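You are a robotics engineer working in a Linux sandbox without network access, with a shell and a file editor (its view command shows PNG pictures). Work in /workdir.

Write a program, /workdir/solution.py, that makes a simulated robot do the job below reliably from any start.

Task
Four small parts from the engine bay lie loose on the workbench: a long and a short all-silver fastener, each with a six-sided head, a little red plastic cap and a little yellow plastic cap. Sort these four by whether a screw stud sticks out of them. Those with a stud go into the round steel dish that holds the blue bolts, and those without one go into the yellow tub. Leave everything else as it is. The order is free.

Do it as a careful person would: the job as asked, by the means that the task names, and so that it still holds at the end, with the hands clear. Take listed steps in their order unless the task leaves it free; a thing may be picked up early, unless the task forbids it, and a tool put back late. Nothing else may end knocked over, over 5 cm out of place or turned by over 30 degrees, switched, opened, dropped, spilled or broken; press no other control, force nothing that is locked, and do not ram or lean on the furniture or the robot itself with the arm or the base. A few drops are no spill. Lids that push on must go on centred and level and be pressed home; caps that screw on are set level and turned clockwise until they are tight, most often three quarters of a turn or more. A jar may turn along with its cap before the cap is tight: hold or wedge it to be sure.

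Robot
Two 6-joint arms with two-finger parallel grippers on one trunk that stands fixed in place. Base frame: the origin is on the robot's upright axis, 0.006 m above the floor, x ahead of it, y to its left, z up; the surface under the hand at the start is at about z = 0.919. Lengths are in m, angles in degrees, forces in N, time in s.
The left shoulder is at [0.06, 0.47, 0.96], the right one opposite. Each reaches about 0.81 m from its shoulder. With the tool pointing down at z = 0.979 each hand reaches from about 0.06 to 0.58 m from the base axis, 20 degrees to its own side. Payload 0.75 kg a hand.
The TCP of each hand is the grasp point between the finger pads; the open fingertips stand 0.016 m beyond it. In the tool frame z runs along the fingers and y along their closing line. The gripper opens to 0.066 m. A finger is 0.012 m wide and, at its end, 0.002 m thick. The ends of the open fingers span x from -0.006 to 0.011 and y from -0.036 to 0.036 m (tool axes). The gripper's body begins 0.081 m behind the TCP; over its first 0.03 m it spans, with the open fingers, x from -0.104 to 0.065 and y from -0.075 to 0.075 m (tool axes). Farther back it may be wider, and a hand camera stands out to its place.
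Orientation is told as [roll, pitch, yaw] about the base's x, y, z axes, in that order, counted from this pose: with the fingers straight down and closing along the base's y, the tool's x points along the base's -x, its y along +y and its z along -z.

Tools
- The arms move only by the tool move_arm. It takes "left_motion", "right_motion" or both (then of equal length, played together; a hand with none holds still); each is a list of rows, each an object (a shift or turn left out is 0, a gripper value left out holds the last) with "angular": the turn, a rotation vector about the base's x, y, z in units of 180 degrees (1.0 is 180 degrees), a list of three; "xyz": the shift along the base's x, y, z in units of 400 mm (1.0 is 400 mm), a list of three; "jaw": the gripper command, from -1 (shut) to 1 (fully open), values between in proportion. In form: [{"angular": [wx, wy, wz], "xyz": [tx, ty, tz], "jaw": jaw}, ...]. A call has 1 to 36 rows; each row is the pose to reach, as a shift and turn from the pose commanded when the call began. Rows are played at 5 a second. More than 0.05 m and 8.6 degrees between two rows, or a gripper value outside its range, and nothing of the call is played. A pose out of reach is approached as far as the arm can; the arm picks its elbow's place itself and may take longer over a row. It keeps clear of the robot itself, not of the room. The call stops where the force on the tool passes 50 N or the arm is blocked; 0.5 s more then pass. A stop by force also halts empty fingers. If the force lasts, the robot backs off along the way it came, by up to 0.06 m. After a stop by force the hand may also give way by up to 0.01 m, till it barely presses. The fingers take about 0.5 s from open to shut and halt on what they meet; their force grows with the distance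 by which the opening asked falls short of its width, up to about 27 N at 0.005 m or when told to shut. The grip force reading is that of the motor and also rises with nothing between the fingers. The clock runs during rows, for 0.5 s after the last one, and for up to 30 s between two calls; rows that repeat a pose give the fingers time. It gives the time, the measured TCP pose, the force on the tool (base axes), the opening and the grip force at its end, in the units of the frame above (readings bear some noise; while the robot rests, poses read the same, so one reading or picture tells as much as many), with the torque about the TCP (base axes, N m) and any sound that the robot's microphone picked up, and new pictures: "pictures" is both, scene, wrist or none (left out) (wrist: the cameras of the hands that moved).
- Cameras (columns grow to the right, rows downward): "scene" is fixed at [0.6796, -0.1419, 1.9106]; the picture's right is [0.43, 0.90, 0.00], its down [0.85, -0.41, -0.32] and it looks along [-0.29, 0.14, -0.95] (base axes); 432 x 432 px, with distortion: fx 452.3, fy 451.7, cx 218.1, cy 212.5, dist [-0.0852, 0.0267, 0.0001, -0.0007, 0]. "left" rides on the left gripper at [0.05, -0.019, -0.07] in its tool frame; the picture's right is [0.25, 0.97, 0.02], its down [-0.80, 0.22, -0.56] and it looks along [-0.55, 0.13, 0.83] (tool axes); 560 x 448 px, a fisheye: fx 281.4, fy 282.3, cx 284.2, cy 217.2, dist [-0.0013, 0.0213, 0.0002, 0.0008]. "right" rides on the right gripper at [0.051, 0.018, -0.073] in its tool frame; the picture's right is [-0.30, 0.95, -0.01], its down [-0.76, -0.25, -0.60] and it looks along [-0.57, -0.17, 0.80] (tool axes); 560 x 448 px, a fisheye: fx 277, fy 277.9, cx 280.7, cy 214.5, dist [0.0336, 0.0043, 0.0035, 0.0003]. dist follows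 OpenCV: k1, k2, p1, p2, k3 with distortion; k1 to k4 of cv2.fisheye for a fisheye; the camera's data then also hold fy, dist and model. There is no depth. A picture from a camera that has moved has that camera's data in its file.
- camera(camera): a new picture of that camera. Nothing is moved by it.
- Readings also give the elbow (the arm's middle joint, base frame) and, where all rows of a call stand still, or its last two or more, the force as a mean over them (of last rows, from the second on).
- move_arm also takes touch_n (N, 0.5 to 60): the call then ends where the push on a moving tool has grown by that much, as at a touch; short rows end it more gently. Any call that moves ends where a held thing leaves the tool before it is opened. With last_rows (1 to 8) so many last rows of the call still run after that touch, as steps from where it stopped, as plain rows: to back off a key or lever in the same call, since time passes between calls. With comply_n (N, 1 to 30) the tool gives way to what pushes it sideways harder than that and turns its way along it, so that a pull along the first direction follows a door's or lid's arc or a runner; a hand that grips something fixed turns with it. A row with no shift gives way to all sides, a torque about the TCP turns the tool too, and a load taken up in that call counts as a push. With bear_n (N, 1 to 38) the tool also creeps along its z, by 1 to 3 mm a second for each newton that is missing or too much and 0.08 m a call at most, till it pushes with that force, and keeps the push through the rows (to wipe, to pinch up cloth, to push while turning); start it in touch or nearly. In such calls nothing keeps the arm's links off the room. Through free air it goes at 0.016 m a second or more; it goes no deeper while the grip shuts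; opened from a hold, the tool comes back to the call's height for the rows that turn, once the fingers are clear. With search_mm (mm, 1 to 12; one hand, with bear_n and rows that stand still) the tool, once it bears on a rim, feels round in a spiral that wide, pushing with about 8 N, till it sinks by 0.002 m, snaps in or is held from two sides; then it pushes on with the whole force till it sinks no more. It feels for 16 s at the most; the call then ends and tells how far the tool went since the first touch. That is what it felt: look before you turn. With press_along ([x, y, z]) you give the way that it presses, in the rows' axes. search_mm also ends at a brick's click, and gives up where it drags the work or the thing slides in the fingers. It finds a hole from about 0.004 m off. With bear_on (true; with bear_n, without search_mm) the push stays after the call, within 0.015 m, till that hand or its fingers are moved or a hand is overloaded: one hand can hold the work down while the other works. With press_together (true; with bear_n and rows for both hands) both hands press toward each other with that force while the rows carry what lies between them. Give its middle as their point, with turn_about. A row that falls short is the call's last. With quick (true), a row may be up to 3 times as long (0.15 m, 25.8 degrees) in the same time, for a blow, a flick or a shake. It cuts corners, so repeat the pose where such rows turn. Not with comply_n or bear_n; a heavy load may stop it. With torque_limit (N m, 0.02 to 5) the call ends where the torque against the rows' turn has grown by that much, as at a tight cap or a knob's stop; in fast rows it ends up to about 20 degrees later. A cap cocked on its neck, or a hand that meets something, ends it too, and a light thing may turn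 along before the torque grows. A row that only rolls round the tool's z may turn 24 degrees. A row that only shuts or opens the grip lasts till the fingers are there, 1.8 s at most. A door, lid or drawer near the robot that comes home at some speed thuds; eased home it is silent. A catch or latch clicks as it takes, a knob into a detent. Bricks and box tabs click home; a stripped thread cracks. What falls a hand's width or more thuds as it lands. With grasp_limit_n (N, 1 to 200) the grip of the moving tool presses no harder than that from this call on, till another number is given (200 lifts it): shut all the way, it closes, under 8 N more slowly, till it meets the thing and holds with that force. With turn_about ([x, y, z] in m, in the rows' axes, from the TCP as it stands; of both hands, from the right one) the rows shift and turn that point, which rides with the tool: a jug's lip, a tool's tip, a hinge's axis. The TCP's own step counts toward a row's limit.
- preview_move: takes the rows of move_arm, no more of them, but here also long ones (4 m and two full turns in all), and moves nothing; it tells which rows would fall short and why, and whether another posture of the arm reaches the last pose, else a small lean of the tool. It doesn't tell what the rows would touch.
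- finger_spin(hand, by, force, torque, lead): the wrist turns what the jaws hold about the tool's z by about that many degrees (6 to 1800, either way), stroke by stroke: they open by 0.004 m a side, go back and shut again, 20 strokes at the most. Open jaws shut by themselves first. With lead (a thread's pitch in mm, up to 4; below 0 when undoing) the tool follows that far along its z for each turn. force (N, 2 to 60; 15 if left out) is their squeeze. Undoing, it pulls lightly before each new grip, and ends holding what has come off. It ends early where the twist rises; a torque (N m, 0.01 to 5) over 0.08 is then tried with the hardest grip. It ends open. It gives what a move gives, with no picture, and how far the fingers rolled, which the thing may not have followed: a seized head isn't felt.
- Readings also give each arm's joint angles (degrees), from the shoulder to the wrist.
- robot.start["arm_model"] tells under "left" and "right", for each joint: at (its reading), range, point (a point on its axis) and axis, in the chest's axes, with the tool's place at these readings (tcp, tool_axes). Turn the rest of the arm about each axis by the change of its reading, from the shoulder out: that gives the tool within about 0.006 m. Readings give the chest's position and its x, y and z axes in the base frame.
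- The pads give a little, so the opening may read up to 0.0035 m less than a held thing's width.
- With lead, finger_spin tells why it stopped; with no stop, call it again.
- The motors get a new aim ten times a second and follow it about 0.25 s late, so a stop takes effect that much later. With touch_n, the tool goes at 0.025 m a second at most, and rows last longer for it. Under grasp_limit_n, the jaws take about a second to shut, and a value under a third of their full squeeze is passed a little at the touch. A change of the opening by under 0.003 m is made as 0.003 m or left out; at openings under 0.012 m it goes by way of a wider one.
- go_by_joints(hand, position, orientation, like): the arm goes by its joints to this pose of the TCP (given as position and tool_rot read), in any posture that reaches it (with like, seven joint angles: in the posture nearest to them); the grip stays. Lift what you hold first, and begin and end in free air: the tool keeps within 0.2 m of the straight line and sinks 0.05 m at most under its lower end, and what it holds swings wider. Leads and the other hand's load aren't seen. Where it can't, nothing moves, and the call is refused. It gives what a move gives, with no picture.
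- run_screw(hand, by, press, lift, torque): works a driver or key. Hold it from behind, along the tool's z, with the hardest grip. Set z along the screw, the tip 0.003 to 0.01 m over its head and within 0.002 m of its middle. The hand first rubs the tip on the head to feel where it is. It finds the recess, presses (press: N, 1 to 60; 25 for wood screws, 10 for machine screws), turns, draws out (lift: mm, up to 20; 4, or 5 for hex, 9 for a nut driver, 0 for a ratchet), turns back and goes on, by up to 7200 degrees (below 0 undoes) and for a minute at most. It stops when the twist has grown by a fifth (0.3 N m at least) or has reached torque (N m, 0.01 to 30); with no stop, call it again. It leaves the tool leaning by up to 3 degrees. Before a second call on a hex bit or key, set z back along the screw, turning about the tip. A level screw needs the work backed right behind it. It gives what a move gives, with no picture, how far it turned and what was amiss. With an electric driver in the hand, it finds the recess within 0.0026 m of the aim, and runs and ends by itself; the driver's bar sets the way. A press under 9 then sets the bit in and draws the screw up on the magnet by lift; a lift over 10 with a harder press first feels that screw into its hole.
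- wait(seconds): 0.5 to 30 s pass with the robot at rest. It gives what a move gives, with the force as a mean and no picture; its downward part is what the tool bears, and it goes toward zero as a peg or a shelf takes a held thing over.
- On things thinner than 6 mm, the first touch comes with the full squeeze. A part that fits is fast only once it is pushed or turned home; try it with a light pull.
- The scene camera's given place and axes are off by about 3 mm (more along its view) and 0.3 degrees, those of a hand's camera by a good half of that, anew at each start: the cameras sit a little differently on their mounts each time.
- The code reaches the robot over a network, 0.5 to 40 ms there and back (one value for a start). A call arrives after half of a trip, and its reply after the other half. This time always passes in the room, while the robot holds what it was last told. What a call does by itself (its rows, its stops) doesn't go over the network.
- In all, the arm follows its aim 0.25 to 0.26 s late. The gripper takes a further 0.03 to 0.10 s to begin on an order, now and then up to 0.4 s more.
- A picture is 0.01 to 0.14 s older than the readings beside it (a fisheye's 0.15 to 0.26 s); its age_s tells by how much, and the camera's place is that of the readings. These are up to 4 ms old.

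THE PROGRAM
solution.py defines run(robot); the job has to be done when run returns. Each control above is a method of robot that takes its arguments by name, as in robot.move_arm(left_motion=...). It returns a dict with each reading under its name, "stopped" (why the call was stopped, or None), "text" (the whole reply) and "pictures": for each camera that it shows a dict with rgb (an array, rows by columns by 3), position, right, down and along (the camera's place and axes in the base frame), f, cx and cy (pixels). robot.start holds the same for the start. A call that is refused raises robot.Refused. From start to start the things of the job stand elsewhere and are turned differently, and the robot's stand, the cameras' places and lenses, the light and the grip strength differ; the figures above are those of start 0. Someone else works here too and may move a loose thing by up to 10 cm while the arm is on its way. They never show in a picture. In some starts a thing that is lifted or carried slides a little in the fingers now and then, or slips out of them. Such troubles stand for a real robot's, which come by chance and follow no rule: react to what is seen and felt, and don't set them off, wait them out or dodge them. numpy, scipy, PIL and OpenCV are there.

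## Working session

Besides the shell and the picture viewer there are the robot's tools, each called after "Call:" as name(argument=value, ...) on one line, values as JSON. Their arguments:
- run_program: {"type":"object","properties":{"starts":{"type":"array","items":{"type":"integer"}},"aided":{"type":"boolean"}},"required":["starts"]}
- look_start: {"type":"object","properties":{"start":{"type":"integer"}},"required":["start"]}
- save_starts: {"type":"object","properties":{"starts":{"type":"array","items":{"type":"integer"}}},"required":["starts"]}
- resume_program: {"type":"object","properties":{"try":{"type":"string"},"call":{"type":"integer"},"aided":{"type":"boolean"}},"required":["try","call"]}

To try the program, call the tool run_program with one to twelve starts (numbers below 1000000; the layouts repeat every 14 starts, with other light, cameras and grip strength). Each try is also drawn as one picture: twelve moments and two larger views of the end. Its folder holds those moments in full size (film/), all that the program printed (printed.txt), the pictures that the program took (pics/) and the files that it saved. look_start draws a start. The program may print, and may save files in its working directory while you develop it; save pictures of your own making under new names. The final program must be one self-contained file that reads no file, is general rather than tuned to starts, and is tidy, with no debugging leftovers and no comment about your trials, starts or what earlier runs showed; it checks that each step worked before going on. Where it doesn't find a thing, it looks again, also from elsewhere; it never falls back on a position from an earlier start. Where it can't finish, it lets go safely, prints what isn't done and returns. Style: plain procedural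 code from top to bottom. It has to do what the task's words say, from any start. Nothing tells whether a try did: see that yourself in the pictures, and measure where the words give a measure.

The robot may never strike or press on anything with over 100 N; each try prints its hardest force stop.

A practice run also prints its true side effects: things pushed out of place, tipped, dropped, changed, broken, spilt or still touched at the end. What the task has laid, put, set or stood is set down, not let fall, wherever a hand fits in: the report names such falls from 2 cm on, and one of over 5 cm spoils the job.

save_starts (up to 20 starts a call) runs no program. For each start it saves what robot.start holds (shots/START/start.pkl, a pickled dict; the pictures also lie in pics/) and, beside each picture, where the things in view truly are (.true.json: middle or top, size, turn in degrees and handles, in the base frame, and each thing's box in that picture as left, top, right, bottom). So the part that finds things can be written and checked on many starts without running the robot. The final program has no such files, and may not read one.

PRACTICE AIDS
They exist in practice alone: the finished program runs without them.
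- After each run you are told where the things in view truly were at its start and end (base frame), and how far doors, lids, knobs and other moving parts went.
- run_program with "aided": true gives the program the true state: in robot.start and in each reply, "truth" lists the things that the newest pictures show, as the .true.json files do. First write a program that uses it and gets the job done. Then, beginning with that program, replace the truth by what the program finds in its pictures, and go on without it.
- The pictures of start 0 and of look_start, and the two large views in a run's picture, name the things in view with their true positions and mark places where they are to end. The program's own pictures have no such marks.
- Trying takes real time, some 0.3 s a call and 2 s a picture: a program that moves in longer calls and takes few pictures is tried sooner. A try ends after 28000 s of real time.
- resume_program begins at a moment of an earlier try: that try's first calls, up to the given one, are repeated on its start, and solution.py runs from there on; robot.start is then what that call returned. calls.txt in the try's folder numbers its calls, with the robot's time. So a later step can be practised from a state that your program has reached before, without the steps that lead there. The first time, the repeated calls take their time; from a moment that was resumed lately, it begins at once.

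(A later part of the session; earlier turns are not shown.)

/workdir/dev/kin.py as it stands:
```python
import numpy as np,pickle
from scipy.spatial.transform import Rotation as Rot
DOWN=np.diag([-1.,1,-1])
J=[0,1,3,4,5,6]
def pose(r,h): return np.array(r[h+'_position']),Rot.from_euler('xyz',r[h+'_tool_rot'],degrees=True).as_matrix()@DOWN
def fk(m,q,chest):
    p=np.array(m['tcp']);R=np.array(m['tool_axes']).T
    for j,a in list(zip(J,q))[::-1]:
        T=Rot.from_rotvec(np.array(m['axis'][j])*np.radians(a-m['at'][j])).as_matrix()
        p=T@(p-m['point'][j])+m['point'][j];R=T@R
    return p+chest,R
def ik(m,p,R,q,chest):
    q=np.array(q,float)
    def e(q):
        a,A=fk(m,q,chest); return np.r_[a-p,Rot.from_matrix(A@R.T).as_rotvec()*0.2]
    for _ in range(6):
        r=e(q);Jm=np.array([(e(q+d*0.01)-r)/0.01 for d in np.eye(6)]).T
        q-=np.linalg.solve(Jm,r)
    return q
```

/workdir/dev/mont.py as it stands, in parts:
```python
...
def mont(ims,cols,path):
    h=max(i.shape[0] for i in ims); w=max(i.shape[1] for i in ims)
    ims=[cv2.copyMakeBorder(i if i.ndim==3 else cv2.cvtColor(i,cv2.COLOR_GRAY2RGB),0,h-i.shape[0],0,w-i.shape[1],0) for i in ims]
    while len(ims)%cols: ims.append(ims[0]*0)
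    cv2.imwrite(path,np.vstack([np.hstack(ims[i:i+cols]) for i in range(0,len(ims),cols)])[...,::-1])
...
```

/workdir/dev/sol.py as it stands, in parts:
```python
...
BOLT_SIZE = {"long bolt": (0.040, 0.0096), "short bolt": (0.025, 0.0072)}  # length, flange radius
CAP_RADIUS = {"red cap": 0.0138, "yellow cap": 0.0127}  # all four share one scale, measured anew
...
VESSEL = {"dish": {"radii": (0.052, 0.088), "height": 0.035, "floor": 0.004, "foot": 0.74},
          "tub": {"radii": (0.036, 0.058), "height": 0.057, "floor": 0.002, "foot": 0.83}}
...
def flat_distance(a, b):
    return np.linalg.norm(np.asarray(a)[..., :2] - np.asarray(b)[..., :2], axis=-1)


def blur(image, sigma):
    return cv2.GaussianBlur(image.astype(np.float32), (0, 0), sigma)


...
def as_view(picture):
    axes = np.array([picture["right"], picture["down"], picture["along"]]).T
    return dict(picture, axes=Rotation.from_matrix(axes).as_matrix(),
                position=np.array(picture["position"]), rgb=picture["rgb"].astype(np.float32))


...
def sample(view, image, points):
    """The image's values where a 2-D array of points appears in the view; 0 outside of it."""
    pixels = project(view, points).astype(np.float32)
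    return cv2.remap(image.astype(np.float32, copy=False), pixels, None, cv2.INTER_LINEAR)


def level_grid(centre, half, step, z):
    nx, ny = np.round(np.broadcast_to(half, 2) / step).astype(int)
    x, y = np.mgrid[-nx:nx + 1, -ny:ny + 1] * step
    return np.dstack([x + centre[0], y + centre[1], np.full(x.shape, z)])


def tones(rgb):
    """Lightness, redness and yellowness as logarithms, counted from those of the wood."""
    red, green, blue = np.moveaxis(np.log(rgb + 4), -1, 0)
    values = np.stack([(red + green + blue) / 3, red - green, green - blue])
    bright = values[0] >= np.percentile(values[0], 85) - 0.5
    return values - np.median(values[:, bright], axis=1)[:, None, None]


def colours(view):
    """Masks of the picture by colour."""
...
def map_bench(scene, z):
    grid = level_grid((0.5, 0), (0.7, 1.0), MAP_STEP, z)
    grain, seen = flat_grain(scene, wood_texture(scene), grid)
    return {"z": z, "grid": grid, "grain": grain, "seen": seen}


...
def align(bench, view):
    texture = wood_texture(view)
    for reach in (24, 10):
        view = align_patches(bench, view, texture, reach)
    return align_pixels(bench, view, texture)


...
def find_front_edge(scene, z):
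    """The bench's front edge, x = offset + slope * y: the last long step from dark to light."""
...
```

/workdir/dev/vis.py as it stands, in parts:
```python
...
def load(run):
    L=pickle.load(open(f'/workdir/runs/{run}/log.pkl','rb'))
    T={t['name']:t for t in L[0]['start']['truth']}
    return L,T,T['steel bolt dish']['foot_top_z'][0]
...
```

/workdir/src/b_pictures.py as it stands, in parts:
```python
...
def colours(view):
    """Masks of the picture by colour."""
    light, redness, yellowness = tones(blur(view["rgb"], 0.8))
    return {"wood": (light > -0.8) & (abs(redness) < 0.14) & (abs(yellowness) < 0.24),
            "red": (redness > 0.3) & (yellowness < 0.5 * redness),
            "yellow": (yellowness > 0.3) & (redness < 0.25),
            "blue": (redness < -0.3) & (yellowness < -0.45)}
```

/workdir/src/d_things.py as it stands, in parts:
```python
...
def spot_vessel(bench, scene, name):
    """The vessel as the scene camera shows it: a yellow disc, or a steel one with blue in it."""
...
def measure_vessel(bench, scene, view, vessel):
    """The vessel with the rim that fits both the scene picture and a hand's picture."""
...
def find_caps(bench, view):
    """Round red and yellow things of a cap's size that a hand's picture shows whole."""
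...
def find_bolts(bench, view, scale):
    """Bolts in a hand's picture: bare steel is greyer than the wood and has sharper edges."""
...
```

```bash
cd /workdir && cat src/d_things.py dev/t_start.py dev/build.sh
```

```text
# ---------------------------------------------------------------- vessels and parts

def ring_mean(image, inner, outer):
    """For each map cell the image's mean over a ring around it."""
    radius = np.linalg.norm(level_grid((0, 0), outer + MAP_STEP, MAP_STEP, 0), axis=2)
    ring = np.clip(np.minimum(radius - inner, outer - radius) / MAP_STEP + 0.5, 0, 1)
    return cv2.filter2D(image.astype(np.float32), -1, ring / ring.sum())


def spot_vessel(bench, scene, name):
    """The vessel as the scene camera shows it: a yellow disc, or a steel one with blue in it."""
    shape = VESSEL[name]
    grid = level_grid((0.5, 0), (0.36, 0.76), MAP_STEP, bench["z"] + shape["height"])
    masks = colours(scene)
    body = masks["yellow"] if name == "tub" else ~(masks["wood"] | masks["yellow"] | masks["red"])
    body, blue = sample(scene, body, grid), sample(scene, masks["blue"], grid)
    around = body * (inside_edge(bench, grid) > 0.005)
    found, best = None, 0.55
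    for radius in np.arange(*shape["radii"], MAP_STEP):
        score = ring_mean(body, radius - 0.007, radius) - ring_mean(around, radius, radius + 0.007)
        score *= inside_edge(bench, grid) > 0.5 * radius
        if name == "tub":
            score *= ring_mean(body, 0, radius) > 0.75
        else:
            score *= abs(ring_mean(blue, 0, 0.65 * radius) - 0.33) < 0.31
        if score.max() > best:
            best = score.max()
            found = dict(shape, centre=grid[peak(score)][:2], radius=radius)
    return found


def rim_contrast(bench, view, rim, width):
    """How clearly the picture changes across each piece of a circle (x, y, radius, height)."""
    x, y, radius, height = rim
    angle = np.linspace(0, 2 * np.pi, 120, endpoint=False)
    outward = np.stack([np.cos(angle), np.sin(angle), 0 * angle], -1)
    points = np.array([outward * (radius - width), outward * (radius + width)])
    inner, outer = np.log(sample(view, view["rgb"], points + [x, y, bench["z"] + height]) + 10)
    step = np.linalg.norm(outer - inner, axis=1)
    return step / (step + 0.5)


def measure_vessel(bench, scene, view, vessel):
    """The vessel with the rim that fits both the scene picture and a hand's picture."""
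    def misfit(rim, width):
        return -(rim_contrast(bench, scene, rim, width + 0.0008).mean()
                 + rim_contrast(bench, view, rim, width).mean())

    rims = [np.r_[vessel["centre"], vessel["radius"], vessel["height"] * factor]
            for factor in np.arange(0.65, 1.4, 0.04)]
    rim = min(rims, key=lambda candidate: misfit(candidate, 0.002))
    for width in (0.002, 0.0007):
        simplex = np.vstack([rim, rim + np.eye(4) * 0.0015])
        rim = optimize.minimize(misfit, rim, args=(width,), method="Nelder-Mead",
                                options={"initial_simplex": simplex}).x
    return dict(vessel, centre=rim[:2], radius=rim[2], height=rim[3])


def blobs(mask, least_area, most_area):
    """Masks of the connected patches of a fine grid with an area between the limits."""
    _, labels, stats, _ = cv2.connectedComponentsWithStats(mask.astype(np.uint8))
    areas = stats[1:, cv2.CC_STAT_AREA] * FINE_STEP ** 2
    return (labels == i + 1 for i in np.flatnonzero((areas > least_area) & (areas < most_area)))


def black_or_unseen(view, grid):
    """Where the fingers or black things are, or the picture ends. Stains keep the wood's tint."""
    light, redness, yellowness = tones(blur(view["rgb"], 1.0))
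    plain = (redness < 0.3) & (yellowness < 0.3)
    black = plain & (light < -0.8) & (light + 3 * (redness + yellowness) < -1.5)
    return sample(view, ~black, grid) < 0.5


def find_caps(bench, view):
    """Round red and yellow things of a cap's size that a hand's picture shows whole."""
    eye = view["position"]
    grid = level_grid(eye, 0.22, FINE_STEP, bench["z"] + 0.011)
    hidden = grow(black_or_unseen(view, grid) & (inside_edge(bench, grid) > 0.012), 2)
    masks = colours(view)
    caps = []
    for name, usual in CAP_RADIUS.items():
        coloured = ndimage.binary_fill_holes(sample(view, masks[name.split()[0]], grid) > 0.5)
        for blob in blobs(coloured, 0.0002, 0.0013):
            points = grid[blob]
            centre = points.mean(0)
            slant = (centre - eye)[:2] / (eye - centre)[2]
            narrow, long = 2 * np.sqrt(np.linalg.eigvalsh(np.cov(points[:, :2].T)))
            filled = len(points) * FINE_STEP ** 2 / (np.pi * narrow * long)
            cut = (blob & hidden).sum() > 0.02 * len(points)
            if cut or filled < 0.93 or not 0.6 < narrow / usual < 1.3:
                continue
            if long / narrow < 1.3 + 0.3 * np.linalg.norm(slant):
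                caps.append({"name": name, "centre": centre[:2], "yaw": 0.0,
                             "scale": (narrow - 0.0008) / usual,
                             "score": filled - 0.05 * np.linalg.norm(slant)})
    return caps


def bolt_body(name, scale, yaw, slim=1.0):
    """End rings of the shank, flange and head of a lying bolt, about the spot under its middle.

    The yaw points from the head to the tip. With slim under 1 only the upper sides are kept.
    """
    length, radius = np.array(BOLT_SIZE[name]) * scale
    shank = length - radius
    along, side, top = (turn(yaw * UP) @ turn([0, np.arctan(0.56 * radius / shank), 0])).T
    angle = np.linspace(0, 2 * np.pi, 16, endpoint=False)[:, None]
    ring = slim * (np.cos(angle) * side + np.sin(angle) * top) + (1 - slim) * UP
    flange = radius * top[2] * UP - (length / 2 - radius) * along * [1, 1, 0]
    pieces = (((0, shank), 0.43), ((-0.13 * radius, 0), 1.0), ((-radius, 0), 0.77))
    return np.array([[flange + end * along + width * radius * ring for end in ends]
                     for ends, width in pieces])


def bolt_outline(body, sight):
    """The body as it appears, seen along the line of sight, on a fine grid 5 mm over the bench."""
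    image = np.zeros((101, 101), np.uint8)
    for points in body.reshape(3, -1, 3):
        cells = (points[:, :2] - (points[:, 2:] - 0.005) * sight[:2] / sight[2]) / FINE_STEP + 50
        hull = cv2.convexHull(np.round(cells[:, ::-1] * 16).astype(np.int32))
        cv2.fillConvexPoly(image, hull, 1, shift=4)
    return blur(image, 1.0)


def fit_bolt(grey, detail, centre, sight, name, scale):
    """The pose of the named bolt that covers a patch's greyness and fine detail best."""
    def at_yaw(yaw):
        score = 0
        for cue, slim, share in ((grey, 0.75, 0.6), (detail, 1.0, 0.4)):
            outline = bolt_outline(bolt_body(name, scale, yaw, slim), sight)
            overlap = cv2.matchTemplate(cue, outline, cv2.TM_CCORR)
            score = score + share * overlap / (np.linalg.norm(cue) * np.linalg.norm(outline) + 10)
        return {"name": name, "centre": centre[:2] + (np.array(peak(score)) - 14) * FINE_STEP,
                "yaw": yaw, "scale": scale, "score": score.max()}

    rough = best_of(at_yaw(yaw) for yaw in np.radians(np.arange(0, 360, 12)))
    return best_of(at_yaw(rough["yaw"] + step) for step in np.radians([-6, -3, 0, 3, 6]))


def best_of(parts):
    return max(parts, key=lambda part: part["score"], default=None)


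def find_bolts(bench, view, scale):
    """Bolts in a hand's picture: bare steel is greyer than the wood and has sharper edges."""
    eye = view["position"]
    grid = level_grid(eye, 0.24, FINE_STEP, bench["z"] + 0.005)
    rgb = sample(view, view["rgb"], grid)
    light = tones(rgb)[0]
    hidden = black_or_unseen(view, grid)
    masks = colours(view)
    coloured = sample(view, masks["red"] | masks["yellow"] | masks["blue"], grid) > 0.5
    plain = ~grow(hidden | coloured, 2)
    ground = plain & (inside_edge(bench, grid) > 0)
    if ground.sum() < 5000:
        return []
    tint = tones(blur(rgb, 0.8))[1:].sum(0)
    levels = np.clip(np.where(ground, tint, np.median(tint[ground])) * 255 + 128, 0, 255)
    usual = (cv2.medianBlur(levels.astype(np.uint8), 51) - 128.0) / 255
    grey = np.clip((usual - tint - 0.01) / 0.1, 0, 1) * plain * (inside_edge(bench, grid) > -0.002)
    detail = abs(blur(light, 0.6) - blur(light, 1.3))
    detail = blur(np.clip(detail / (np.median(detail[ground]) + 0.001) / 4 - 0.4, 0, 1), 1) * plain
    hidden = grow(shrink(hidden & (inside_edge(bench, grid) > 0.008), 2), 7)
    bolts = []
    for blob in blobs(shrink(grow((grey > 0.45) & (blur(detail, 3) > 0.1), 2), 2), 0.00003, 0.0009):
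        i, j = np.round(np.argwhere(blob).mean(0)).astype(int)
        if (blob & hidden).any() or min(i, j) < 64 or max(i, j) >= len(grid) - 64:
            continue
        window = np.s_[i - 64:i + 65, j - 64:j + 65]
        near = grow(blob[window], 8)
        cues = [(cue[window] * near).astype(np.float32) for cue in (grey, detail)]
        bolts.append(best_of(fit_bolt(*cues, grid[i, j], grid[i, j] - eye, name, scale)
                             for name in BOLT_SIZE))
    return bolts


import sys,pickle,json,glob,time; sys.path.insert(0,'/workdir/dev')
from sol import *
from multiprocessing import Pool
cv2.setNumThreads(1); np.set_printoptions(precision=0,suppress=True)
def one(i):
    d=pickle.load(open(f'/workdir/shots/{i}/start.pkl','rb')); T={t['name']:t for t in json.load(open(f'/workdir/shots/{i}/pics/000_scene.true.json'))['things']}
    H=T['steel bolt dish']['foot_top_z'][0]; sc=as_view(d['pictures']['scene']); t0=time.time()
    zs=[find_bench_height(sc,[as_view(d['pictures'][h])]) for h in HANDS]
    b=map_bench(sc,H); b['edge']=find_front_edge(sc,H); s=''
    for n,k in(('dish','steel bolt dish'),('tub','yellow bolt tub')):
        v=spot_vessel(b,sc,n); s+=f" {n} "+('NONE' if v is None else f"{(v['centre']-T[k]['centre'][:2])*1000} {1000*(v['radius']-T[k]['size'][0]/2):.0f}")
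    return f"{i} dz {[None if z is None else round((z-H)*1000) for z in zs]} edge {b['edge'][0]:.3f} {b['edge'][1]:.3f} {s} {time.time()-t0:.0f}s"
for s in Pool(2).imap(one,[int(a) for a in sys.argv[1:]]): print(s)
#!/bin/bash
# build.sh [extra files appended for practice]
cd /workdir; cat src/*.py > dev/sol.py; cat src/*.py "$@" > solution.py
```

```bash
cd /workdir && cat dev/base.py dev/mont.py && sed -n 1,40p dev/vis.py
```

```text
import numpy as np, cv2, pickle, time
from scipy.spatial.transform import Rotation as Rot
np.set_printoptions(precision=1,suppress=True,linewidth=200)
DOWN=np.diag([-1.,1,-1])
LOG=[];MOVES=[];QUIET=[0]
def pose(r,h): return np.array(r[h+'_position']),Rot.from_euler('xyz',r[h+'_tool_rot'],degrees=True).as_matrix()@DOWN
S={}
def init(robot):
    S['r']=robot.start
    for h in('left','right'): S[h]=pose(robot.start,h)
def go(robot,h,p,R,jaw=None,step=0.03,hold=1,**kw):
    p0,R0=S[h]; d=np.array(p)-p0; w=Rot.from_matrix(R@R0.T).as_rotvec()
    n=int(max(1,np.ceil(np.linalg.norm(d)/step),np.ceil(np.degrees(np.linalg.norm(w))/7)))
    rows=[{'xyz':list(d*min(1,(i+1)/n)/0.4),'angular':list(w*min(1,(i+1)/n)/np.pi)} for i in range(n+hold)]
    if jaw is not None:
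        for r in rows: r['jaw']=jaw
    r=robot.move_arm(**{h+'_motion':rows},**kw); S['r']=r; S[h]=(np.array(p,float),R)
    q,Q=pose(r,h)
    if not QUIET[0]: print(h,'cmd',np.array(p)*1000,'err',(q-p)*1000,np.degrees(Rot.from_matrix(Q@R.T).as_rotvec()),'F',r[h+'_ft_force'],'gap',r[h+'_finger_gap'],r['stopped'],r['clock'])
    ex=[l for l in r['text'].split('\n') if not l.startswith(('left_','right_','clock','chest','left joints','right joints'))]
    if ex: print('   !!',ex,[k for k in r if not k.startswith(('left_','right_'))])
    MOVES.append(dict(h=h,p=np.array(p),R=R,kw=kw,r={k:v for k,v in r.items() if k not in('pictures','truth')}))
    return r
def snap(robot,c,tag=''):
    r=robot.camera(camera=c); LOG.append(dict(tag=tag,cam=c,reply=r,last={k:v for k,v in S['r'].items() if k!='pictures'})); return r
def save(): pickle.dump(LOG,open('log.pkl','wb')); pickle.dump(MOVES,open('moves.pkl','wb'))
def orient(h,p,tilt=0,spin=0):
    sh=np.array([0.06,0.47 if h=='left' else -0.47]); a=np.arctan2(p[1]-sh[1],p[0]-sh[0])
    return Rot.from_euler('ZYZ',[a,-np.radians(tilt),np.radians(spin)]).as_matrix()@DOWN
def need_tilt(h,p):
    sh=np.array([0.06,0.47 if h=='left' else -0.47,0.96])
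    for t in range(0,60):
        if np.linalg.norm(p-0.2*orient(h,p,t)[:,2]-sh)<0.585: return t
    return 60
import sys,pickle,cv2,numpy as np
def mont(ims,cols,path):
    h=max(i.shape[0] for i in ims); w=max(i.shape[1] for i in ims)
    ims=[cv2.copyMakeBorder(i if i.ndim==3 else cv2.cvtColor(i,cv2.COLOR_GRAY2RGB),0,h-i.shape[0],0,w-i.shape[1],0) for i in ims]
    while len(ims)%cols: ims.append(ims[0]*0)
    cv2.imwrite(path,np.vstack([np.hstack(ims[i:i+cols]) for i in range(0,len(ims),cols)])[...,::-1])
if __name__=='__main__':
    L=pickle.load(open(sys.argv[1]+'/log.pkl','rb'))
    mont([L[int(i)]['reply']['pictures'][L[int(i)]['cam']]['rgb'] for i in sys.argv[2:]],3,'/tmp/v.png')
import numpy as np, cv2, pickle, glob, time
from scipy.spatial.transform import Rotation as Rot
from scipy import ndimage
from geo import project, axes
from kin import pose
from mont import mont
np.set_printoptions(precision=1,suppress=True,linewidth=200,floatmode='fixed',sign=' ')
def grid(c,half,step,z):
    n=np.round(np.broadcast_to(half,2)/step).astype(int)
    x,y=np.meshgrid(c[0]+step*np.arange(-n[0],n[0]+1),c[1]+step*np.arange(-n[1],n[1]+1),indexing='ij')
    return np.dstack([x,y,np.full_like(x,z)])
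def sample(pic,X,R=None,t=None,img=None,inter=cv2.INTER_CUBIC):
    u=project(pic,X,R,t).astype(np.float32)
    return cv2.remap(pic['rgb'] if img is None else img,u[...,0],u[...,1],inter)
def blur(a,s): return cv2.GaussianBlur(a.astype(np.float32),(0,0),s)
def disc(r): return cv2.getStructuringElement(cv2.MORPH_ELLIPSE,(2*r+1,2*r+1))
def tones(rgb):
    l=np.log(rgb.astype(np.float32)+8)
    return np.dstack([l.mean(2),l[...,0]-l[...,1],(l[...,0]+l[...,1])/2-l[...,2]])
def wood(rgb,grow=2):
    t=tones(blur(rgb,0.8)); L=t[...,0]
    ok=(L>np.percentile(L,85)-0.5)&(t[...,2]>0.03)
    m=np.median(t[ok],0)
    w=(L>m[0]-0.75)&(abs(t[...,1]-m[1])<0.13)&(t[...,2]-m[2]<0.28)&(t[...,2]-m[2]>-0.25)
    return cv2.erode(w.astype(np.uint8),disc(grow)).astype(np.float32)
def grain(L,w,s1,s2):
    f=blur(L*w,s1)/(blur(w,s1)+1e-6)-blur(L*w,s2)/(blur(w,s2)+1e-6)
    f=f*w
    sd=np.sqrt(blur(f*f,5)/(blur(w,5)+1e-3))
    return f/(sd+np.median(sd[w>0.5]))
def load(run):
    L=pickle.load(open(f'/workdir/runs/{run}/log.pkl','rb'))
    T={t['name']:t for t in L[0]['start']['truth']}
    return L,T,T['steel bolt dish']['foot_top_z'][0]
STEP=0.002
def texture(pic,smooth):
    w=wood(pic['rgb']); w[:3]=w[-3:]=w[:,:3]=w[:,-3:]=0
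    return np.dstack([tones(blur(pic['rgb'],smooth))[...,0],w])
def flat_grain(pic,tex,X,R=None,t=None,s1=0.9):
    s=sample(pic,X,R,t,tex,cv2.INTER_LINEAR)
```

```bash
cd /workdir && sed -n 40,100p dev/vis.py | grep -n "scene_of" -A6; python3 - <<'E'
import sys,pickle,cv2,numpy as np
sys.path.insert(0,'dev')
from mont import mont
ims=[]
for i in (2,6,7,13,15,18):
    d=pickle.load(open(f'shots/{i}/start.pkl','rb')); im=d['pictures']['scene']['rgb'].copy(); cv2.putText(im,str(i),(5,20),0,0.7,(255,0,255),2); ims.append(im)
mont(ims,3,'/tmp/v.png')
E
```

```text
55:def scene_of(L):
56-    sc=dict(L[0]['reply']['pictures']['scene']); sc['rgb']=np.mean([l['reply']['pictures']['scene']['rgb'] for l in L if l['cam']=='scene' and l['tag']==''],0).astype(np.float32); return sc
```

View /tmp/v.png

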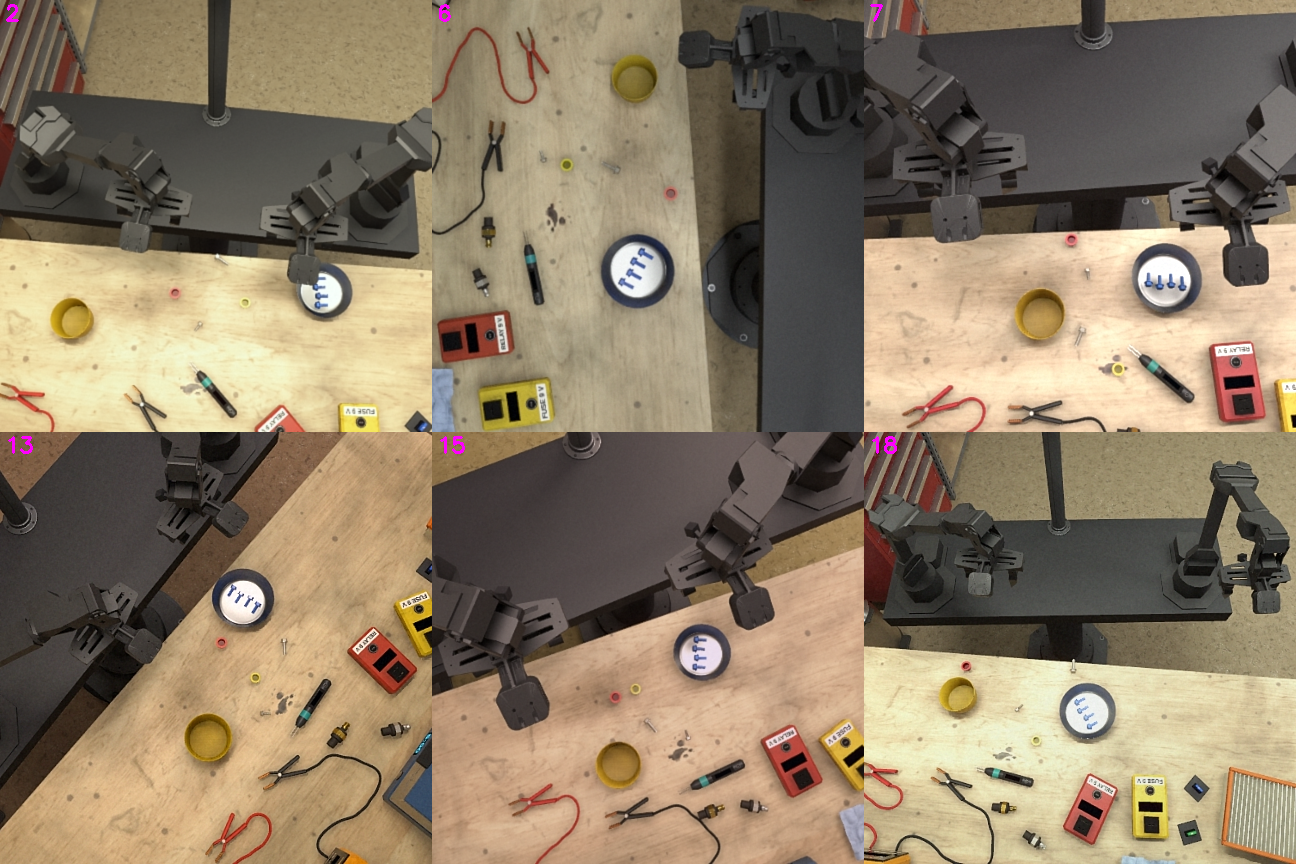

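```bash
cd /workdir && dev/build.sh && python3 - <<'E'
import sys,pickle,cv2,json,numpy as np
sys.path.insert(0,'dev')
from mont import mont
from sol import *
ims=[]
for i in range(20):
    d=pickle.load(open(f'shots/{i}/start.pkl','rb')); T={t['name']:t for t in json.load(open(f'/workdir/shots/{i}/pics/000_scene.true.json'))['things']}
    D=T['steel bolt dish']; H=D['foot_top_z'][0]; sc=as_view(d['pictures']['scene'])
    g=level_grid(D['centre'],0.1,0.0016,H+0.035)
    m=colours(sc)
    ims.append(sample(sc,sc['rgb'],g).astype(np.uint8))
    ims.append((np.dstack([sample(sc,m['wood'],g),sample(sc,m['yellow'],g),sample(sc,m['blue'],g)])*255).astype(np.uint8))
    t=tones(blur(sc['rgb'],0.8)); r=flat_distance(g,D['centre'])/(D['size'][0]/2)
    v=[sample(sc,x,g) for x in t]
    print(i,'wall',[round(float(np.median(x[(r>0.8)&(r<0.95)])),2) for x in v],'floor',[round(float(np.percentile(x[r<0.6],70)),2) for x in v],'blue',[round(float(np.percentile(x[r<0.6],5)),2) for x in v])
mont(ims,10,'/tmp/v.png')
E
```

```text
0 wall [-0.78, -0.13, -0.25] floor [0.45, -0.13, -0.33] blue [-0.26, -0.31, -0.52]
1 wall [-0.79, -0.13, -0.23] floor [0.37, -0.17, -0.23] blue [-0.74, -0.4, -0.55]
2 wall [-0.59, -0.07, -0.19] floor [0.24, -0.12, -0.25] blue [-0.85, -0.24, -0.49]
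3 wall [-0.81, -0.16, -0.26] floor [0.46, -0.18, -0.23] blue [-0.26, -0.34, -0.47]
4 wall [-0.7, -0.15, -0.33] floor [0.48, -0.2, -0.32] blue [-0.04, -0.28, -0.49]
5 wall [-0.92, -0.19, -0.42] floor [0.3, -0.12, -0.21] blue [-0.27, -0.37, -0.65]
6 wall [-0.94, -0.12, -0.37] floor [0.48, -0.09, -0.19] blue [-0.16, -0.23, -0.55]
7 wall [-0.83, -0.1, -0.23] floor [0.24, -0.13, -0.17] blue [-0.58, -0.34, -0.52]
8 wall [-0.8, -0.17, -0.35] floor [-0.08, -0.12, -0.2] blue [-0.35, -0.38, -0.61]
9 wall [-0.84, -0.15, -0.32] floor [0.35, -0.13, -0.2] blue [-0.24, -0.3, -0.52]
10 wall [-0.74, -0.14, -0.28] floor [0.24, -0.08, -0.27] blue [-0.23, -0.27, -0.51]
11 wall [-0.89, -0.14, -0.36] floor [-0.0, -0.11, -0.21] blue [-0.4, -0.34, -0.65]
12 wall [-0.96, -0.15, -0.33] floor [0.35, -0.1, -0.18] blue [-0.31, -0.31, -0.54]
13 wall [-0.85, -0.12, -0.31] floor [0.46, -0.15, -0.26] blue [-0.16, -0.23, -0.55]
14 wall [-0.81, -0.17, -0.27] floor [0.2, -0.12, -0.16] blue [-0.2, -0.33, -0.41]
15 wall [-0.74, -0.1, -0.26] floor [0.36, -0.14, -0.27] blue [-0.36, -0.23, -0.5]
16 wall [-0.79, -0.14, -0.27] floor [0.49, -0.18, -0.28] blue [-0.4, -0.28, -0.52]
17 wall [-0.89, -0.15, -0.29] floor [0.43, -0.12, -0.14] blue [-0.25, -0.29, -0.48]
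18 wall [-0.63, -0.09, -0.26] floor [0.25, -0.08, -0.21] blue [-0.03, -0.19, -0.39]
19 wall [-0.6, -0.1, -0.26] floor [-0.28, -0.09, -0.19] blue [-0.55, -0.34, -0.62]
```

View /tmp/v.png

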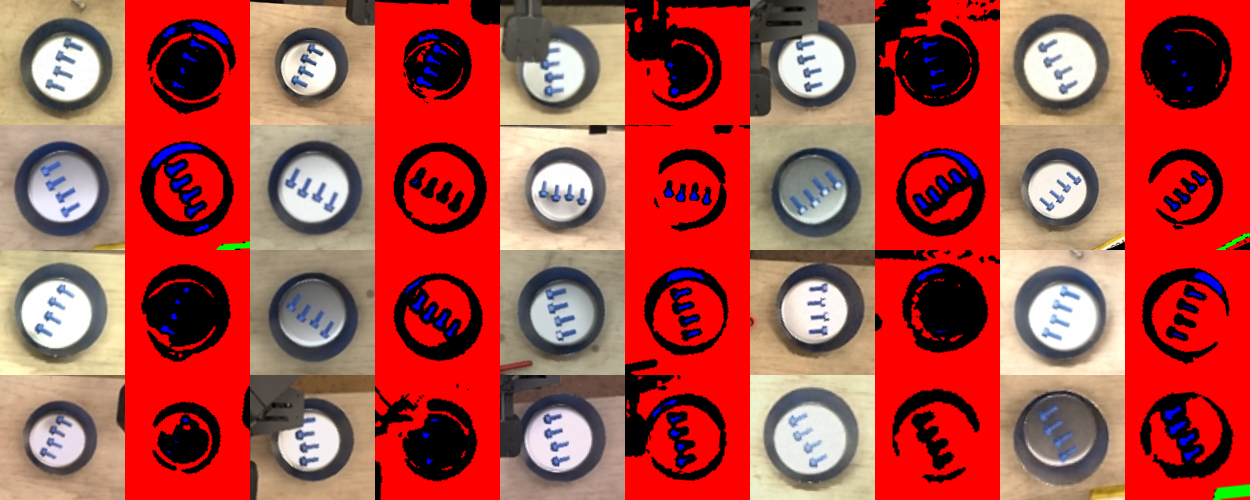

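```bash
cd /workdir && python3 - <<'E'
import re
p='src/b_pictures.py'; s=open(p).read()
s=s.replace('''            "blue": (redness < -0.3) & (yellowness < -0.45)}''','''            "steel": redness + yellowness + 0.3 * np.minimum(light, 0) < -0.25,
            "blue": redness + yellowness < -0.55}''')
open(p,'w').write(s)
p='src/d_things.py'; s=open(p).read()
s=s.replace('''    body = masks["yellow"] if name == "tub" else ~(masks["wood"] | masks["yellow"] | masks["red"])
    body, blue = sample(scene, body, grid), sample(scene, masks["blue"], grid)
''','''    body = sample(scene, masks["yellow" if name == "tub" else "steel"], grid)
    blue = sample(scene, masks["blue"], grid)
''')
open(p,'w').write(s)
E
dev/build.sh; sed -i 's/zs=\[find_bench_height(sc,\[as_view(d\[.pictures.\]\[h\])\]) for h in HANDS\]/zs=[]/' dev/t_start.py; OMP_NUM_THREADS=1 python3 dev/t_start.py $(seq 0 19)
cat > dev/t_logs.py <<'E'
import sys,pickle,json,glob,time; sys.path.insert(0,'/workdir/dev')
from sol import *
from multiprocessing import Pool
cv2.setNumThreads(1); np.set_printoptions(precision=1,suppress=True)
NM={'long bolt':'long flange bolt','short bolt':'flange bolt','red cap':'red blanking cap','yellow cap':'yellow blanking cap','dish':'steel bolt dish','tub':'yellow bolt tub'}
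def one(n):
    run=f'/workdir/runs/004_start{n}'; L=pickle.load(open(run+'/log.pkl','rb')); T={t['name']:t for t in L[0]['start']['truth']}; H=T['steel bolt dish']['foot_top_z'][0]
    sc=as_view(L[0]['reply']['pictures']['scene']); sc['rgb']=(sc['rgb']+L[1]['reply']['pictures']['scene']['rgb'])/2
    b=map_bench(sc,H); b['edge']=find_front_edge(sc,H); out=[f"== {n} edge {b['edge']*1000}"]
    V={k:spot_vessel(b,sc,k) for k in VESSEL}
    scale=max(T['long flange bolt']['size'])/0.040
    out[0]+=f" scale {scale:.2f} caps {T['red blanking cap']['size'][0]/2/CAP_RADIUS['red cap']:.2f} {T['yellow blanking cap']['size'][0]/2/CAP_RADIUS['yellow cap']:.2f}"
    for i,l in enumerate(L):
        if l['cam']=='scene': continue
        v,q=align(b,as_view(l['reply']['pictures'][l['cam']])); t0=time.time()
        s=f"{i:2d} {l['tag'][:6]} z{(v['position'][2]-H)*1000:.0f} q{q:.2f}"
        for k in VESSEL:
            if l['tag']==NM[k]:
                m=measure_vessel(b,sc,v,V[k]); t=T[NM[k]]; s+=f" [{k} {(m['centre']-t['centre'][:2])*1000} r{(m['radius']-t['size'][0]/2)*1000:.1f} h{(m['height']-t['size'][2])*1000:.1f}]"
        for p in find_caps(b,v)+find_bolts(b,v,scale):
            t=T[NM[p['name']]]; d=(p['centre']-t['centre'][:2])*1000
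            s+=f" | {p['name'][0]}{'!' if np.linalg.norm(d)>15 else ''} {d[0]:.0f},{d[1]:.0f} "+(f"s{p['scale']:.2f}" if 'cap' in p['name'] else f"y{(np.degrees(p['yaw'])-t['yaw']+180)%360-180:.0f} {p['score']:.2f}")
        out.append(s)
    return '\n'.join(out)
for s in Pool(2).imap(one,[int(a) for a in sys.argv[1:]]): print(s)
E
python3 -c "
import pickle
L=pickle.load(open('/workdir/runs/004_start1/log.pkl','rb'))
for t in L[0]['start']['truth']:
    if 'flange' in t['name'] or 'blank' in t['name'] or 'tub' in t['name']: print(t)
"; OMP_NUM_THREADS=1 python3 dev/t_logs.py 1 2 4 6
```

```text
0 dz [] edge 0.264 -0.015  dish [4. 6.] 2 tub [5. 8.] -0 1s
1 dz [] edge 0.244 0.060  dish [ 3. -1.] 0 tub [3. 1.] 0 1s
2 dz [] edge 0.274 -0.030  dish [ 6. -8.] 1 tub [ 7. -6.] 3 1s
3 dz [] edge 0.424 -0.055  dish NONE tub NONE 1s
4 dz [] edge 0.378 0.100  dish [ 0. -2.] 1 tub [ 3. -1.] 3 1s
5 dz [] edge 0.320 -0.025  dish [ 3. -1.] 0 tub [2. 0.] 2 1s
6 dz [] edge 0.318 -0.100  dish [1. 4.] 1 tub [5. 4.] 1 1s
7 dz [] edge 0.260 0.040  dish [2. 4.] 1 tub [1. 5.] -0 1s
8 dz [] edge 0.364 -0.125  dish [8. 6.] -0 tub [9. 9.] 1 1s
9 dz [] edge 0.218 -0.025  dish [ 1. -5.] 1 tub [4. 4.] 3 1s
10 dz [] edge 0.286 0.045  dish [-4. -3.] 1 tub [-2. -3.] 3 1s
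11 dz [] edge 0.284 -0.035  dish [8. 1.] 0 tub [6. 2.] 2 1s
12 dz [] edge 0.286 0.100  dish [-2. -1.] -0 tub [-2.  0.] 1 1s
13 dz [] edge 0.288 0.055  dish [-8. 11.] 1 tub [-6. 11.] 2 1s
14 dz [] edge 0.260 -0.015  dish [ 0. -4.] -0 tub [ 3. -4.] 2 1s
15 dz [] edge 0.240 0.055  dish [ 1. -3.] 0 tub [ 3. -3.] 0 1s
16 dz [] edge 0.270 -0.035  dish [ 4. -2.] 1 tub [ 3. -2.] 1 1s
17 dz [] edge 0.284 -0.070  dish [-0. -3.] 1 tub [ 0. -2.] 1 1s
18 dz [] edge 0.374 0.100  dish [-2. -3.] -1 tub [-2.  3.] 3 1s
19 dz [] edge 0.318 -0.025  dish [-1. -3.] 0 tub [-2. -4.] 2 1s
{'name': 'long flange bolt', 'centre': [0.447, -0.103, 0.818], 'size': [0.033, 0.015, 0.015], 'yaw': 17.0, 'tilt': 9, 'foot_top_z': [0.808, 0.828]}
{'name': 'flange bolt', 'centre': [0.493, -0.042, 0.816], 'size': [0.02, 0.012, 0.012], 'yaw': 173.0, 'tilt': 12, 'foot_top_z': [0.809, 0.824]}
{'name': 'red blanking cap', 'centre': [0.365, -0.147, 0.819], 'size': [0.023, 0.022, 0.014], 'yaw': -142.0, 'tilt': 0, 'foot_top_z': [0.812, 0.826]}
{'name': 'yellow bolt tub', 'centre': [0.491, -0.189, 0.838], 'size': [0.088, 0.086, 0.052], 'yaw': 59.0, 'tilt': 0, 'foot_top_z': [0.812, 0.864]}
{'name': 'yellow blanking cap', 'centre': [0.366, -0.103, 0.818], 'size': [0.021, 0.02, 0.012], 'yaw': 41.0, 'tilt': 0, 'foot_top_z': [0.812, 0.824]}
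== 1 edge [244.  60.] scale 0.83 caps 0.83 0.83
 2 steel  z219 q0.85 [dish [ 1.7 -0.1] r-1.2 h-1.6] | s! -242,139 y91 0.68 | l! -188,316 y-113 0.72
 3 steel  z170 q0.82 [dish [ 1.7 -0. ] r-1.0 h-1.6]
 4 flange z196 q0.73 | s! -159,113 y-71 0.59 | s! -141,108 y-62 0.59 | l! 16,163 y-74 0.55 | s 2,1 y1 0.86 | l! 50,166 y-134 0.60 | s! 102,-52 y115 0.73 | s! 125,-68 y76 0.64
 5 flange z146 q0.73 | s! -127,91 y40 0.57 | s! -41,103 y139 0.66 | s 2,1 y1 0.86 | l! 58,165 y-128 0.58 | s! 103,-48 y121 0.69
 6 flange z110 q0.69 | l! 6,143 y-77 0.63 | s 3,0 y4 0.84 | s! 43,-15 y-134 0.66 | l! 93,180 y-137 0.70
 7 long f z193 q0.83 | y 2,0 s0.72 | s! -77,24 y118 0.66 | l 1,1 y1 0.83 | l! 50,143 y-143 0.49 | s 2,0 y4 0.82 | l! 62,31 y64 0.70
 8 long f z158 q0.77 | l! -32,96 y-86 0.64 | l 1,1 y1 0.84 | l! 73,168 y-143 0.51 | s 2,0 y1 0.85 | l! 62,31 y61 0.71
 9 red bl z191 q0.86 | r 3,0 s0.84 | y 2,-0 s0.82 | s! -254,-102 y-74 0.60 | l! -88,47 y-131 0.57 | l 4,2 y-2 0.85 | s 3,1 y4 0.83 | l! 59,27 y-95 0.70
10 red bl z135 q0.82 | r 3,0 s0.84 | l! -103,74 y106 0.60 | l 4,2 y1 0.83 | s 2,1 y4 0.83 | l! 57,25 y-92 0.69 | s! 27,-24 y139 0.67
11 yellow z200 q0.87 | r 3,-0 s0.86 | y 2,-0 s0.84 | s! -246,43 y91 0.71 | s! -125,19 y97 0.70 | s! -120,41 y91 0.71 | l 2,1 y-2 0.85 | s! -52,-171 y-50 0.67 | s! -46,60 y49 0.71 | s 2,0 y4 0.83
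12 yellow z134 q0.80 | r 3,-1 s0.84 | y 2,-0 s0.85 | s! -139,108 y-86 0.54 | s! -60,-144 y-56 0.69 | l 2,1 y-2 0.81 | s! -13,46 y43 0.70 | s 2,1 y1 0.81 | l! 56,29 y-92 0.69 | s! 17,-232 y-71 0.68
13 yellow z219 q0.82 [tub [1.1 0.2] r-1.5 h0.8] | r 2,-0 s0.79 | l! -35,-21 y-122 0.65 | l 1,2 y-2 0.82 | s! 98,-197 y-101 0.66 | s! 155,-129 y1 0.69
14 yellow z180 q0.82 [tub [1.  0.4] r-1.6 h0.9] | r 2,-0 s0.78 | s! -102,-85 y166 0.68 | l! -8,-31 y76 0.61 | l 0,2 y-5 0.72 | s! 97,-203 y109 0.68 | l! 170,-1 y-149 0.57 | l! 198,-75 y160 0.66
== 2 edge [274. -30.] scale 0.95 caps 0.98 0.98
 2 flange z194 q0.85 | r 6,-9 s0.95 | s 8,-8 y3 0.90 | l! 292,-39 y-138 0.68
 3 flange z149 q0.82 | r 6,-9 s0.94 | l! 158,-151 y3 0.58 | s 8,-7 y0 0.87 | s! 114,-23 y165 0.65 | s! 149,-40 y15 0.66
 4 flange z113 q0.78 | r 6,-9 s0.94 | s! -14,-69 y96 0.58 | s 8,-8 y0 0.82 | l! 192,-118 y-132 0.66 | l! 214,-165 y51 0.70 | s! 95,19 y39 0.68 | s! 113,-45 y-180 0.72
 5 long f z206 q0.82 | r 7,-8 s0.94 | y 7,-7 s0.89 | l 6,-8 y0 0.89 | l! 103,8 y-72 0.67 | l! 110,-28 y-90 0.68 | s! -24,-10 y174 0.69 | s! -12,55 y-129 0.69
 6 long f z171 q0.80 | r 7,-9 s0.94 | y 7,-7 s0.90 | l 6,-8 y0 0.89 | s! -64,44 y27 0.68 | l! 113,-43 y-90 0.69
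 7 long f z132 q0.75 | y 7,-7 s0.88 | l 6,-8 y0 0.88 | s! -166,-43 y132 0.66 | s! -154,-87 y135 0.69 | s! -75,114 y81 0.59 | s! -68,48 y21 0.71 | s! -63,-27 y6 0.67
 8 yellow z197 q0.83 | y 8,-7 s0.96 | l 5,-11 y0 0.59 | l -2,14 y36 0.71 | l! 57,-64 y30 0.60 | s 8,-9 y0 0.84 | l! 202,15 y72 0.76 | l! 208,61 y132 0.69 | s! 83,35 y174 0.68 | s! 84,14 y171 0.72
 9 yellow z140 q0.78 | y 8,-8 s0.98 | l! 1,-44 y51 0.67 | l 0,14 y39 0.73 | s! -162,33 y96 0.78 | l! 39,-16 y177 0.69 | s! -101,57 y-87 0.65 | s! -76,22 y132 0.62 | s! -13,91 y30 0.69 | s 9,-9 y0 0.84 | s! 25,31 y-9 0.69 | l! 212,58 y-72 0.69 | l! 213,-30 y69 0.67 | s! 88,-34 y-15 0.74
10 steel  z216 q0.87 [dish [ 7.1 -6. ] r-1.2 h-1.6] | l! -14,273 y27 0.72 | s! -178,195 y-57 0.66 | s! -178,162 y-63 0.68 | s! -148,162 y93 0.70 | l! 57,133 y-129 0.72 | s! -82,277 y-36 0.67 | s! 21,343 y-111 0.66
11 steel  z173 q0.83 [dish [ 7.1 -6.1] r-1.1 h-1.4] | s! -177,162 y-66 0.69 | s! -177,194 y-57 0.65 | s! -175,127 y-60 0.69 | s! -92,172 y-33 0.67 | s! -73,138 y-36 0.70 | s! -63,204 y-114 0.70 | l! 135,191 y174 0.58 | s! 30,279 y27 0.69
12 flange z180 q0.85 | s 7,-7 y0 0.90
13 flange z134 q0.83 | y 7,-8 s0.84 | s 7,-7 y-3 0.87 | l! 198,84 y21 0.71 | s! 54,119 y84 0.63 | s! 65,130 y87 0.64 | l! 280,-82 y57 0.70 | l! 283,-43 y-18 0.69
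14 flange z97 q0.72 | s 7,-7 y3 0.85 | l! 213,24 y162 0.63 | s! 51,-34 y147 0.70 | s! 110,135 y-99 0.70 | s! 128,39 y75 0.50
15 long f z199 q0.83 | y 7,-7 s0.87 | s! -177,140 y-66 0.70 | s! -175,115 y135 0.68 | l 7,-6 y-3 0.84
16 long f z152 q0.82 | y 7,-7 s0.88 | s! -176,151 y135 0.71 | s! -175,114 y141 0.68 | l 6,-5 y0 0.86
17 long f z117 q0.79 | y 6,-8 s0.87 | s! -175,149 y135 0.71 | s! -174,114 y141 0.70 | l 6,-6 y-3 0.84 | l! 25,53 y27 0.71 | s! -88,112 y102 0.71 | s! -76,128 y102 0.69
18 red bl z186 q0.81 | r 7,-6 s1.00 | l -2,1 y30 0.75 | s! -156,-64 y36 0.65 | s! -157,-11 y-36 0.73 | l! 192,8 y-171 0.53 | l! 227,-63 y138 0.54 | s! 109,-3 y63 0.64
19 red bl z138 q0.74 | r 7,-5 s1.00 | s! -165,-58 y-87 0.68 | l! 43,-102 y-69 0.72 | s! -138,54 y-39 0.71 | l! 52,-37 y-132 0.67 | s! -16,15 y-66 0.72 | l! 183,27 y-171 0.60 | s! 33,-29 y69 0.73 | l! 229,26 y168 0.71 | l! 242,-50 y135 0.74 | l! 249,-22 y111 0.61
20 yellow z210 q0.92 [tub [ 7.7 -7.8] r-0.3 h-1.8] | l! 242,-206 y-165 0.62 | l! 277,-268 y138 0.71 | l! 277,-445 y93 0.69 | l! 256,-499 y-123 0.69 | s! 87,-109 y129 0.66 | l! 325,-246 y-33 0.72
21 yellow z187 q0.91 [tub [ 7.4 -7.7] r-0.2 h-1.4] | l! 238,-245 y-156 0.70 | l! 248,-208 y-159 0.71 | l! 278,-269 y138 0.73 | s! 104,-383 y-165 0.71 | s! 101,-102 y-66 0.70 | l! 327,-246 y-30 0.73
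== 4 edge [378. 100.] scale 1.00 caps 1.01 1.02
 2 long f z200 q0.70 | s! -145,56 y126 0.66 | s! -143,74 y138 0.72 | l 0,-3 y-1 0.91 | l! -14,30 y-94 0.66 | s! -127,233 y-63 0.69
 3 long f z156 q0.64 | s! -142,79 y129 0.66 | l 1,-3 y-1 0.90 | l! -15,31 y89 0.66 | s -0,-4 y3 0.85
 4 long f z118 q0.60 | s! -139,113 y123 0.66 | l 1,-2 y-1 0.89 | l! -15,32 y89 0.63 | l! 9,-129 y101 0.71 | s 1,-5 y0 0.85
 5 steel  z178 q0.73 [dish [-1.1 -2. ] r-0.3 h-1.2] | l! 204,-40 y47 0.64
 6 steel  z132 q0.60 [dish [-1.4 -1.8] r-0.3 h-1.3] | s! 53,141 y96 0.78 | l! 187,15 y-118 0.79 | s! 100,109 y-126 0.69
 7 flange z197 q0.68 | y 1,-2 s1.01 | s 1,-4 y0 0.90 | s! 37,133 y36 0.74 | l! 193,-7 y-151 0.69
 8 flange z151 q0.56 | y 1,-2 s0.99 | s 1,-4 y0 0.89 | s! 41,-151 y-60 0.69 | s! 75,147 y-111 0.72 | s! 112,-34 y-69 0.62 | s! 115,-174 y-24 0.62
 9 flange z112 q0.61 | s 1,-4 y0 0.89 | s! 92,163 y-96 0.76 | l! 226,-185 y-112 0.57
10 long f z177 q0.61 | l! -27,-88 y-97 0.71 | l! -12,15 y-79 0.36
11 long f z131 q0.58 | s! -146,67 y-57 0.68 | l! -12,46 y86 0.24
12 long f z99 q0.59 | s! -146,72 y-60 0.66 | l 0,4 y-22 0.40
13 red bl z193 q0.80 | r 2,-5 s1.06 | s! -181,-311 y129 0.69 | s! -175,-250 y-57 0.70
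14 yellow z141 q0.62 | y 1,-2 s1.00 | l! 194,6 y35 0.62 | l! 232,-188 y-112 0.67
15 yellow z77 q0.71 | y 1,-2 s0.99 | s! 52,137 y-90 0.63 | l! 230,-176 y89 0.59
16 yellow z206 q0.84 [tub [ 1.2 -4.8] r-0.1 h-1.0] | r -2,-6 s1.03 | s! -177,-307 y-45 0.67 | s! -173,-261 y123 0.65 | l! 230,-197 y-106 0.65
17 yellow z185 q0.84 [tub [ 1.  -4.9] r0.0 h-1.1] | r -2,-6 s1.03
== 6 edge [ 318. -100.] scale 1.00 caps 1.05 1.02
 2 flange z178 q0.81 | s! -21,149 y133 0.71 | s 3,4 y1 0.87
 3 flange z134 q0.76 | s 3,4 y-2 0.89
 4 flange z96 q0.66 | s 3,5 y1 0.87
 5 long f z195 q0.85 | y 4,4 s1.01 | s! -297,-117 y172 0.56 | l 4,3 y-1 0.90
 6 long f z164 q0.83 | y 4,5 s1.00 | l 3,3 y-1 0.90 | s 3,4 y4 0.86
 7 long f z122 q0.76 | y 4,5 s0.99 | l 3,4 y-1 0.88 | s 3,4 y1 0.87
 8 red bl z194 q0.73 | r 4,4 s1.05 | s! -331,171 y-23 0.75 | s! -303,-118 y160 0.73
 9 red bl z137 q0.76 | r 4,4 s1.05 | s! -329,167 y-26 0.71 | s! -177,198 y73 0.78 | s! -149,238 y133 0.73
10 yellow z193 q0.84 | y 4,4 s1.03 | l 1,4 y2 0.89 | s 3,4 y7 0.86
11 yellow z127 q0.76 | y 4,3 s1.03 | l -0,4 y2 0.87 | s 2,6 y1 0.82
12 steel  z204 q0.77 [dish [0.3 4.5] r-0.7 h-1.1] | r 2,0 s0.99 | l! 8,156 y-103 0.62
13 steel  z159 q0.70 [dish [0.4 4. ] r-0.9 h0.1] | r 2,0 s0.97
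14 yellow z212 q0.89 [tub [3.1 3.2] r-1.8 h3.2] | l! -11,-81 y-85 0.71 | l 1,6 y8 0.76
15 yellow z188 q0.88 [tub [2.9 3.3] r-1.9 h3.3] | l 2,5 y-1 0.81
```

```bash
cd /workdir && cat > dev/t_bolts.py <<'E'
import sys,pickle,json,glob,time,os; sys.path.insert(0,'/workdir/dev')
from sol import *
from mont import mont
from multiprocessing import Pool
cv2.setNumThreads(1); np.set_printoptions(precision=2,suppress=True)
NM={'long bolt':'long flange bolt','short bolt':'flange bolt','red cap':'red blanking cap','yellow cap':'yellow blanking cap','dish':'steel bolt dish','tub':'yellow bolt tub'}
def one(n):
    run=f'/workdir/runs/004_start{n}'; L=pickle.load(open(run+'/log.pkl','rb')); T={t['name']:t for t in L[0]['start']['truth']}; H=T['steel bolt dish']['foot_top_z'][0]
    sc=as_view(L[0]['reply']['pictures']['scene']); sc['rgb']=(sc['rgb']+L[1]['reply']['pictures']['scene']['rgb'])/2
    b=map_bench(sc,H); b['edge']=find_front_edge(sc,H); out=[]
    scale=max(T['long flange bolt']['size'])/0.040
    cache=pickle.load(open(run+'/al.pkl','rb')) if os.path.exists(run+'/al.pkl') else {}
    for i,l in enumerate(L):
        if l['cam']=='scene': continue
        v=as_view(l['reply']['pictures'][l['cam']])
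        if i not in cache: a,q=align(b,v); cache[i]=(a['axes'],a['position'])
        v.update(axes=cache[i][0],position=cache[i][1])
        TT=dict(T); TT.update({t['name']:t for t in l['reply'].get('truth',[])})
        for p in find_bolts(b,v,scale):
            t=TT[NM[p['name']]]; d=(p['centre']-t['centre'][:2])*1000
            dy=(np.degrees(p['yaw'])-t['yaw']+180)%360-180
            near=min(np.linalg.norm(p['centre']-TT[NM[k]]['centre'][:2]) for k in BOLT_SIZE)<0.025
            g=level_grid(p['centre'],0.04,0.0007,H+0.005)
            out.append(dict(p,n=n,i=i,near=near,good=np.linalg.norm(d)<15 and abs(dy)<15,dy=dy,slant=flat_distance(p['centre'],v['position'])/(v['position'][2]-H),rng=np.linalg.norm(np.r_[p['centre'],H]-v['position']),crop=sample(v,v['rgb'],g).astype(np.uint8),aim=l['tag']==NM[p['name']]))
    return out
if __name__=='__main__':
    D=sum(Pool(2).map(one,[1,2,4,6,7,8,13,14]),[])
    pickle.dump(D,open('/tmp/D.pkl','wb'))
    def show(ds):
        r=[]
        for d in ds:
            im=d['crop'].copy(); cv2.putText(im,f"{d['n']}/{d['i']} {d['name'][0]} {d['score']:.2f}",(1,10),0,0.38,(255,0,255),1); cv2.putText(im,f"sl{d['slant']:.1f} "+' '.join(f"{x:.2f}" for x in d.get('f',[])),(1,110),0,0.33,(0,0,255),1); r.append(im)
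        return r
    F=sorted([d for d in D if not d['near']],key=lambda d:-d['score'])[:33]
    G=sorted([d for d in D if d['good']],key=lambda d:d['score'])[:22]
    B=sorted([d for d in D if d['near'] and not d['good']],key=lambda d:-d['score'])[:22]
    print(len(D),sum(d['good'] for d in D),sum(d['near'] for d in D))
    pad=lambda l:l+[l[0]*0]*(-len(l)%11) if l else []
    mont(pad(show(F))+pad(show(G))+pad(show(B)),11,'/tmp/v.png')
E
OMP_NUM_THREADS=1 python3 dev/t_bolts.py
```

```text
464 97 115
```

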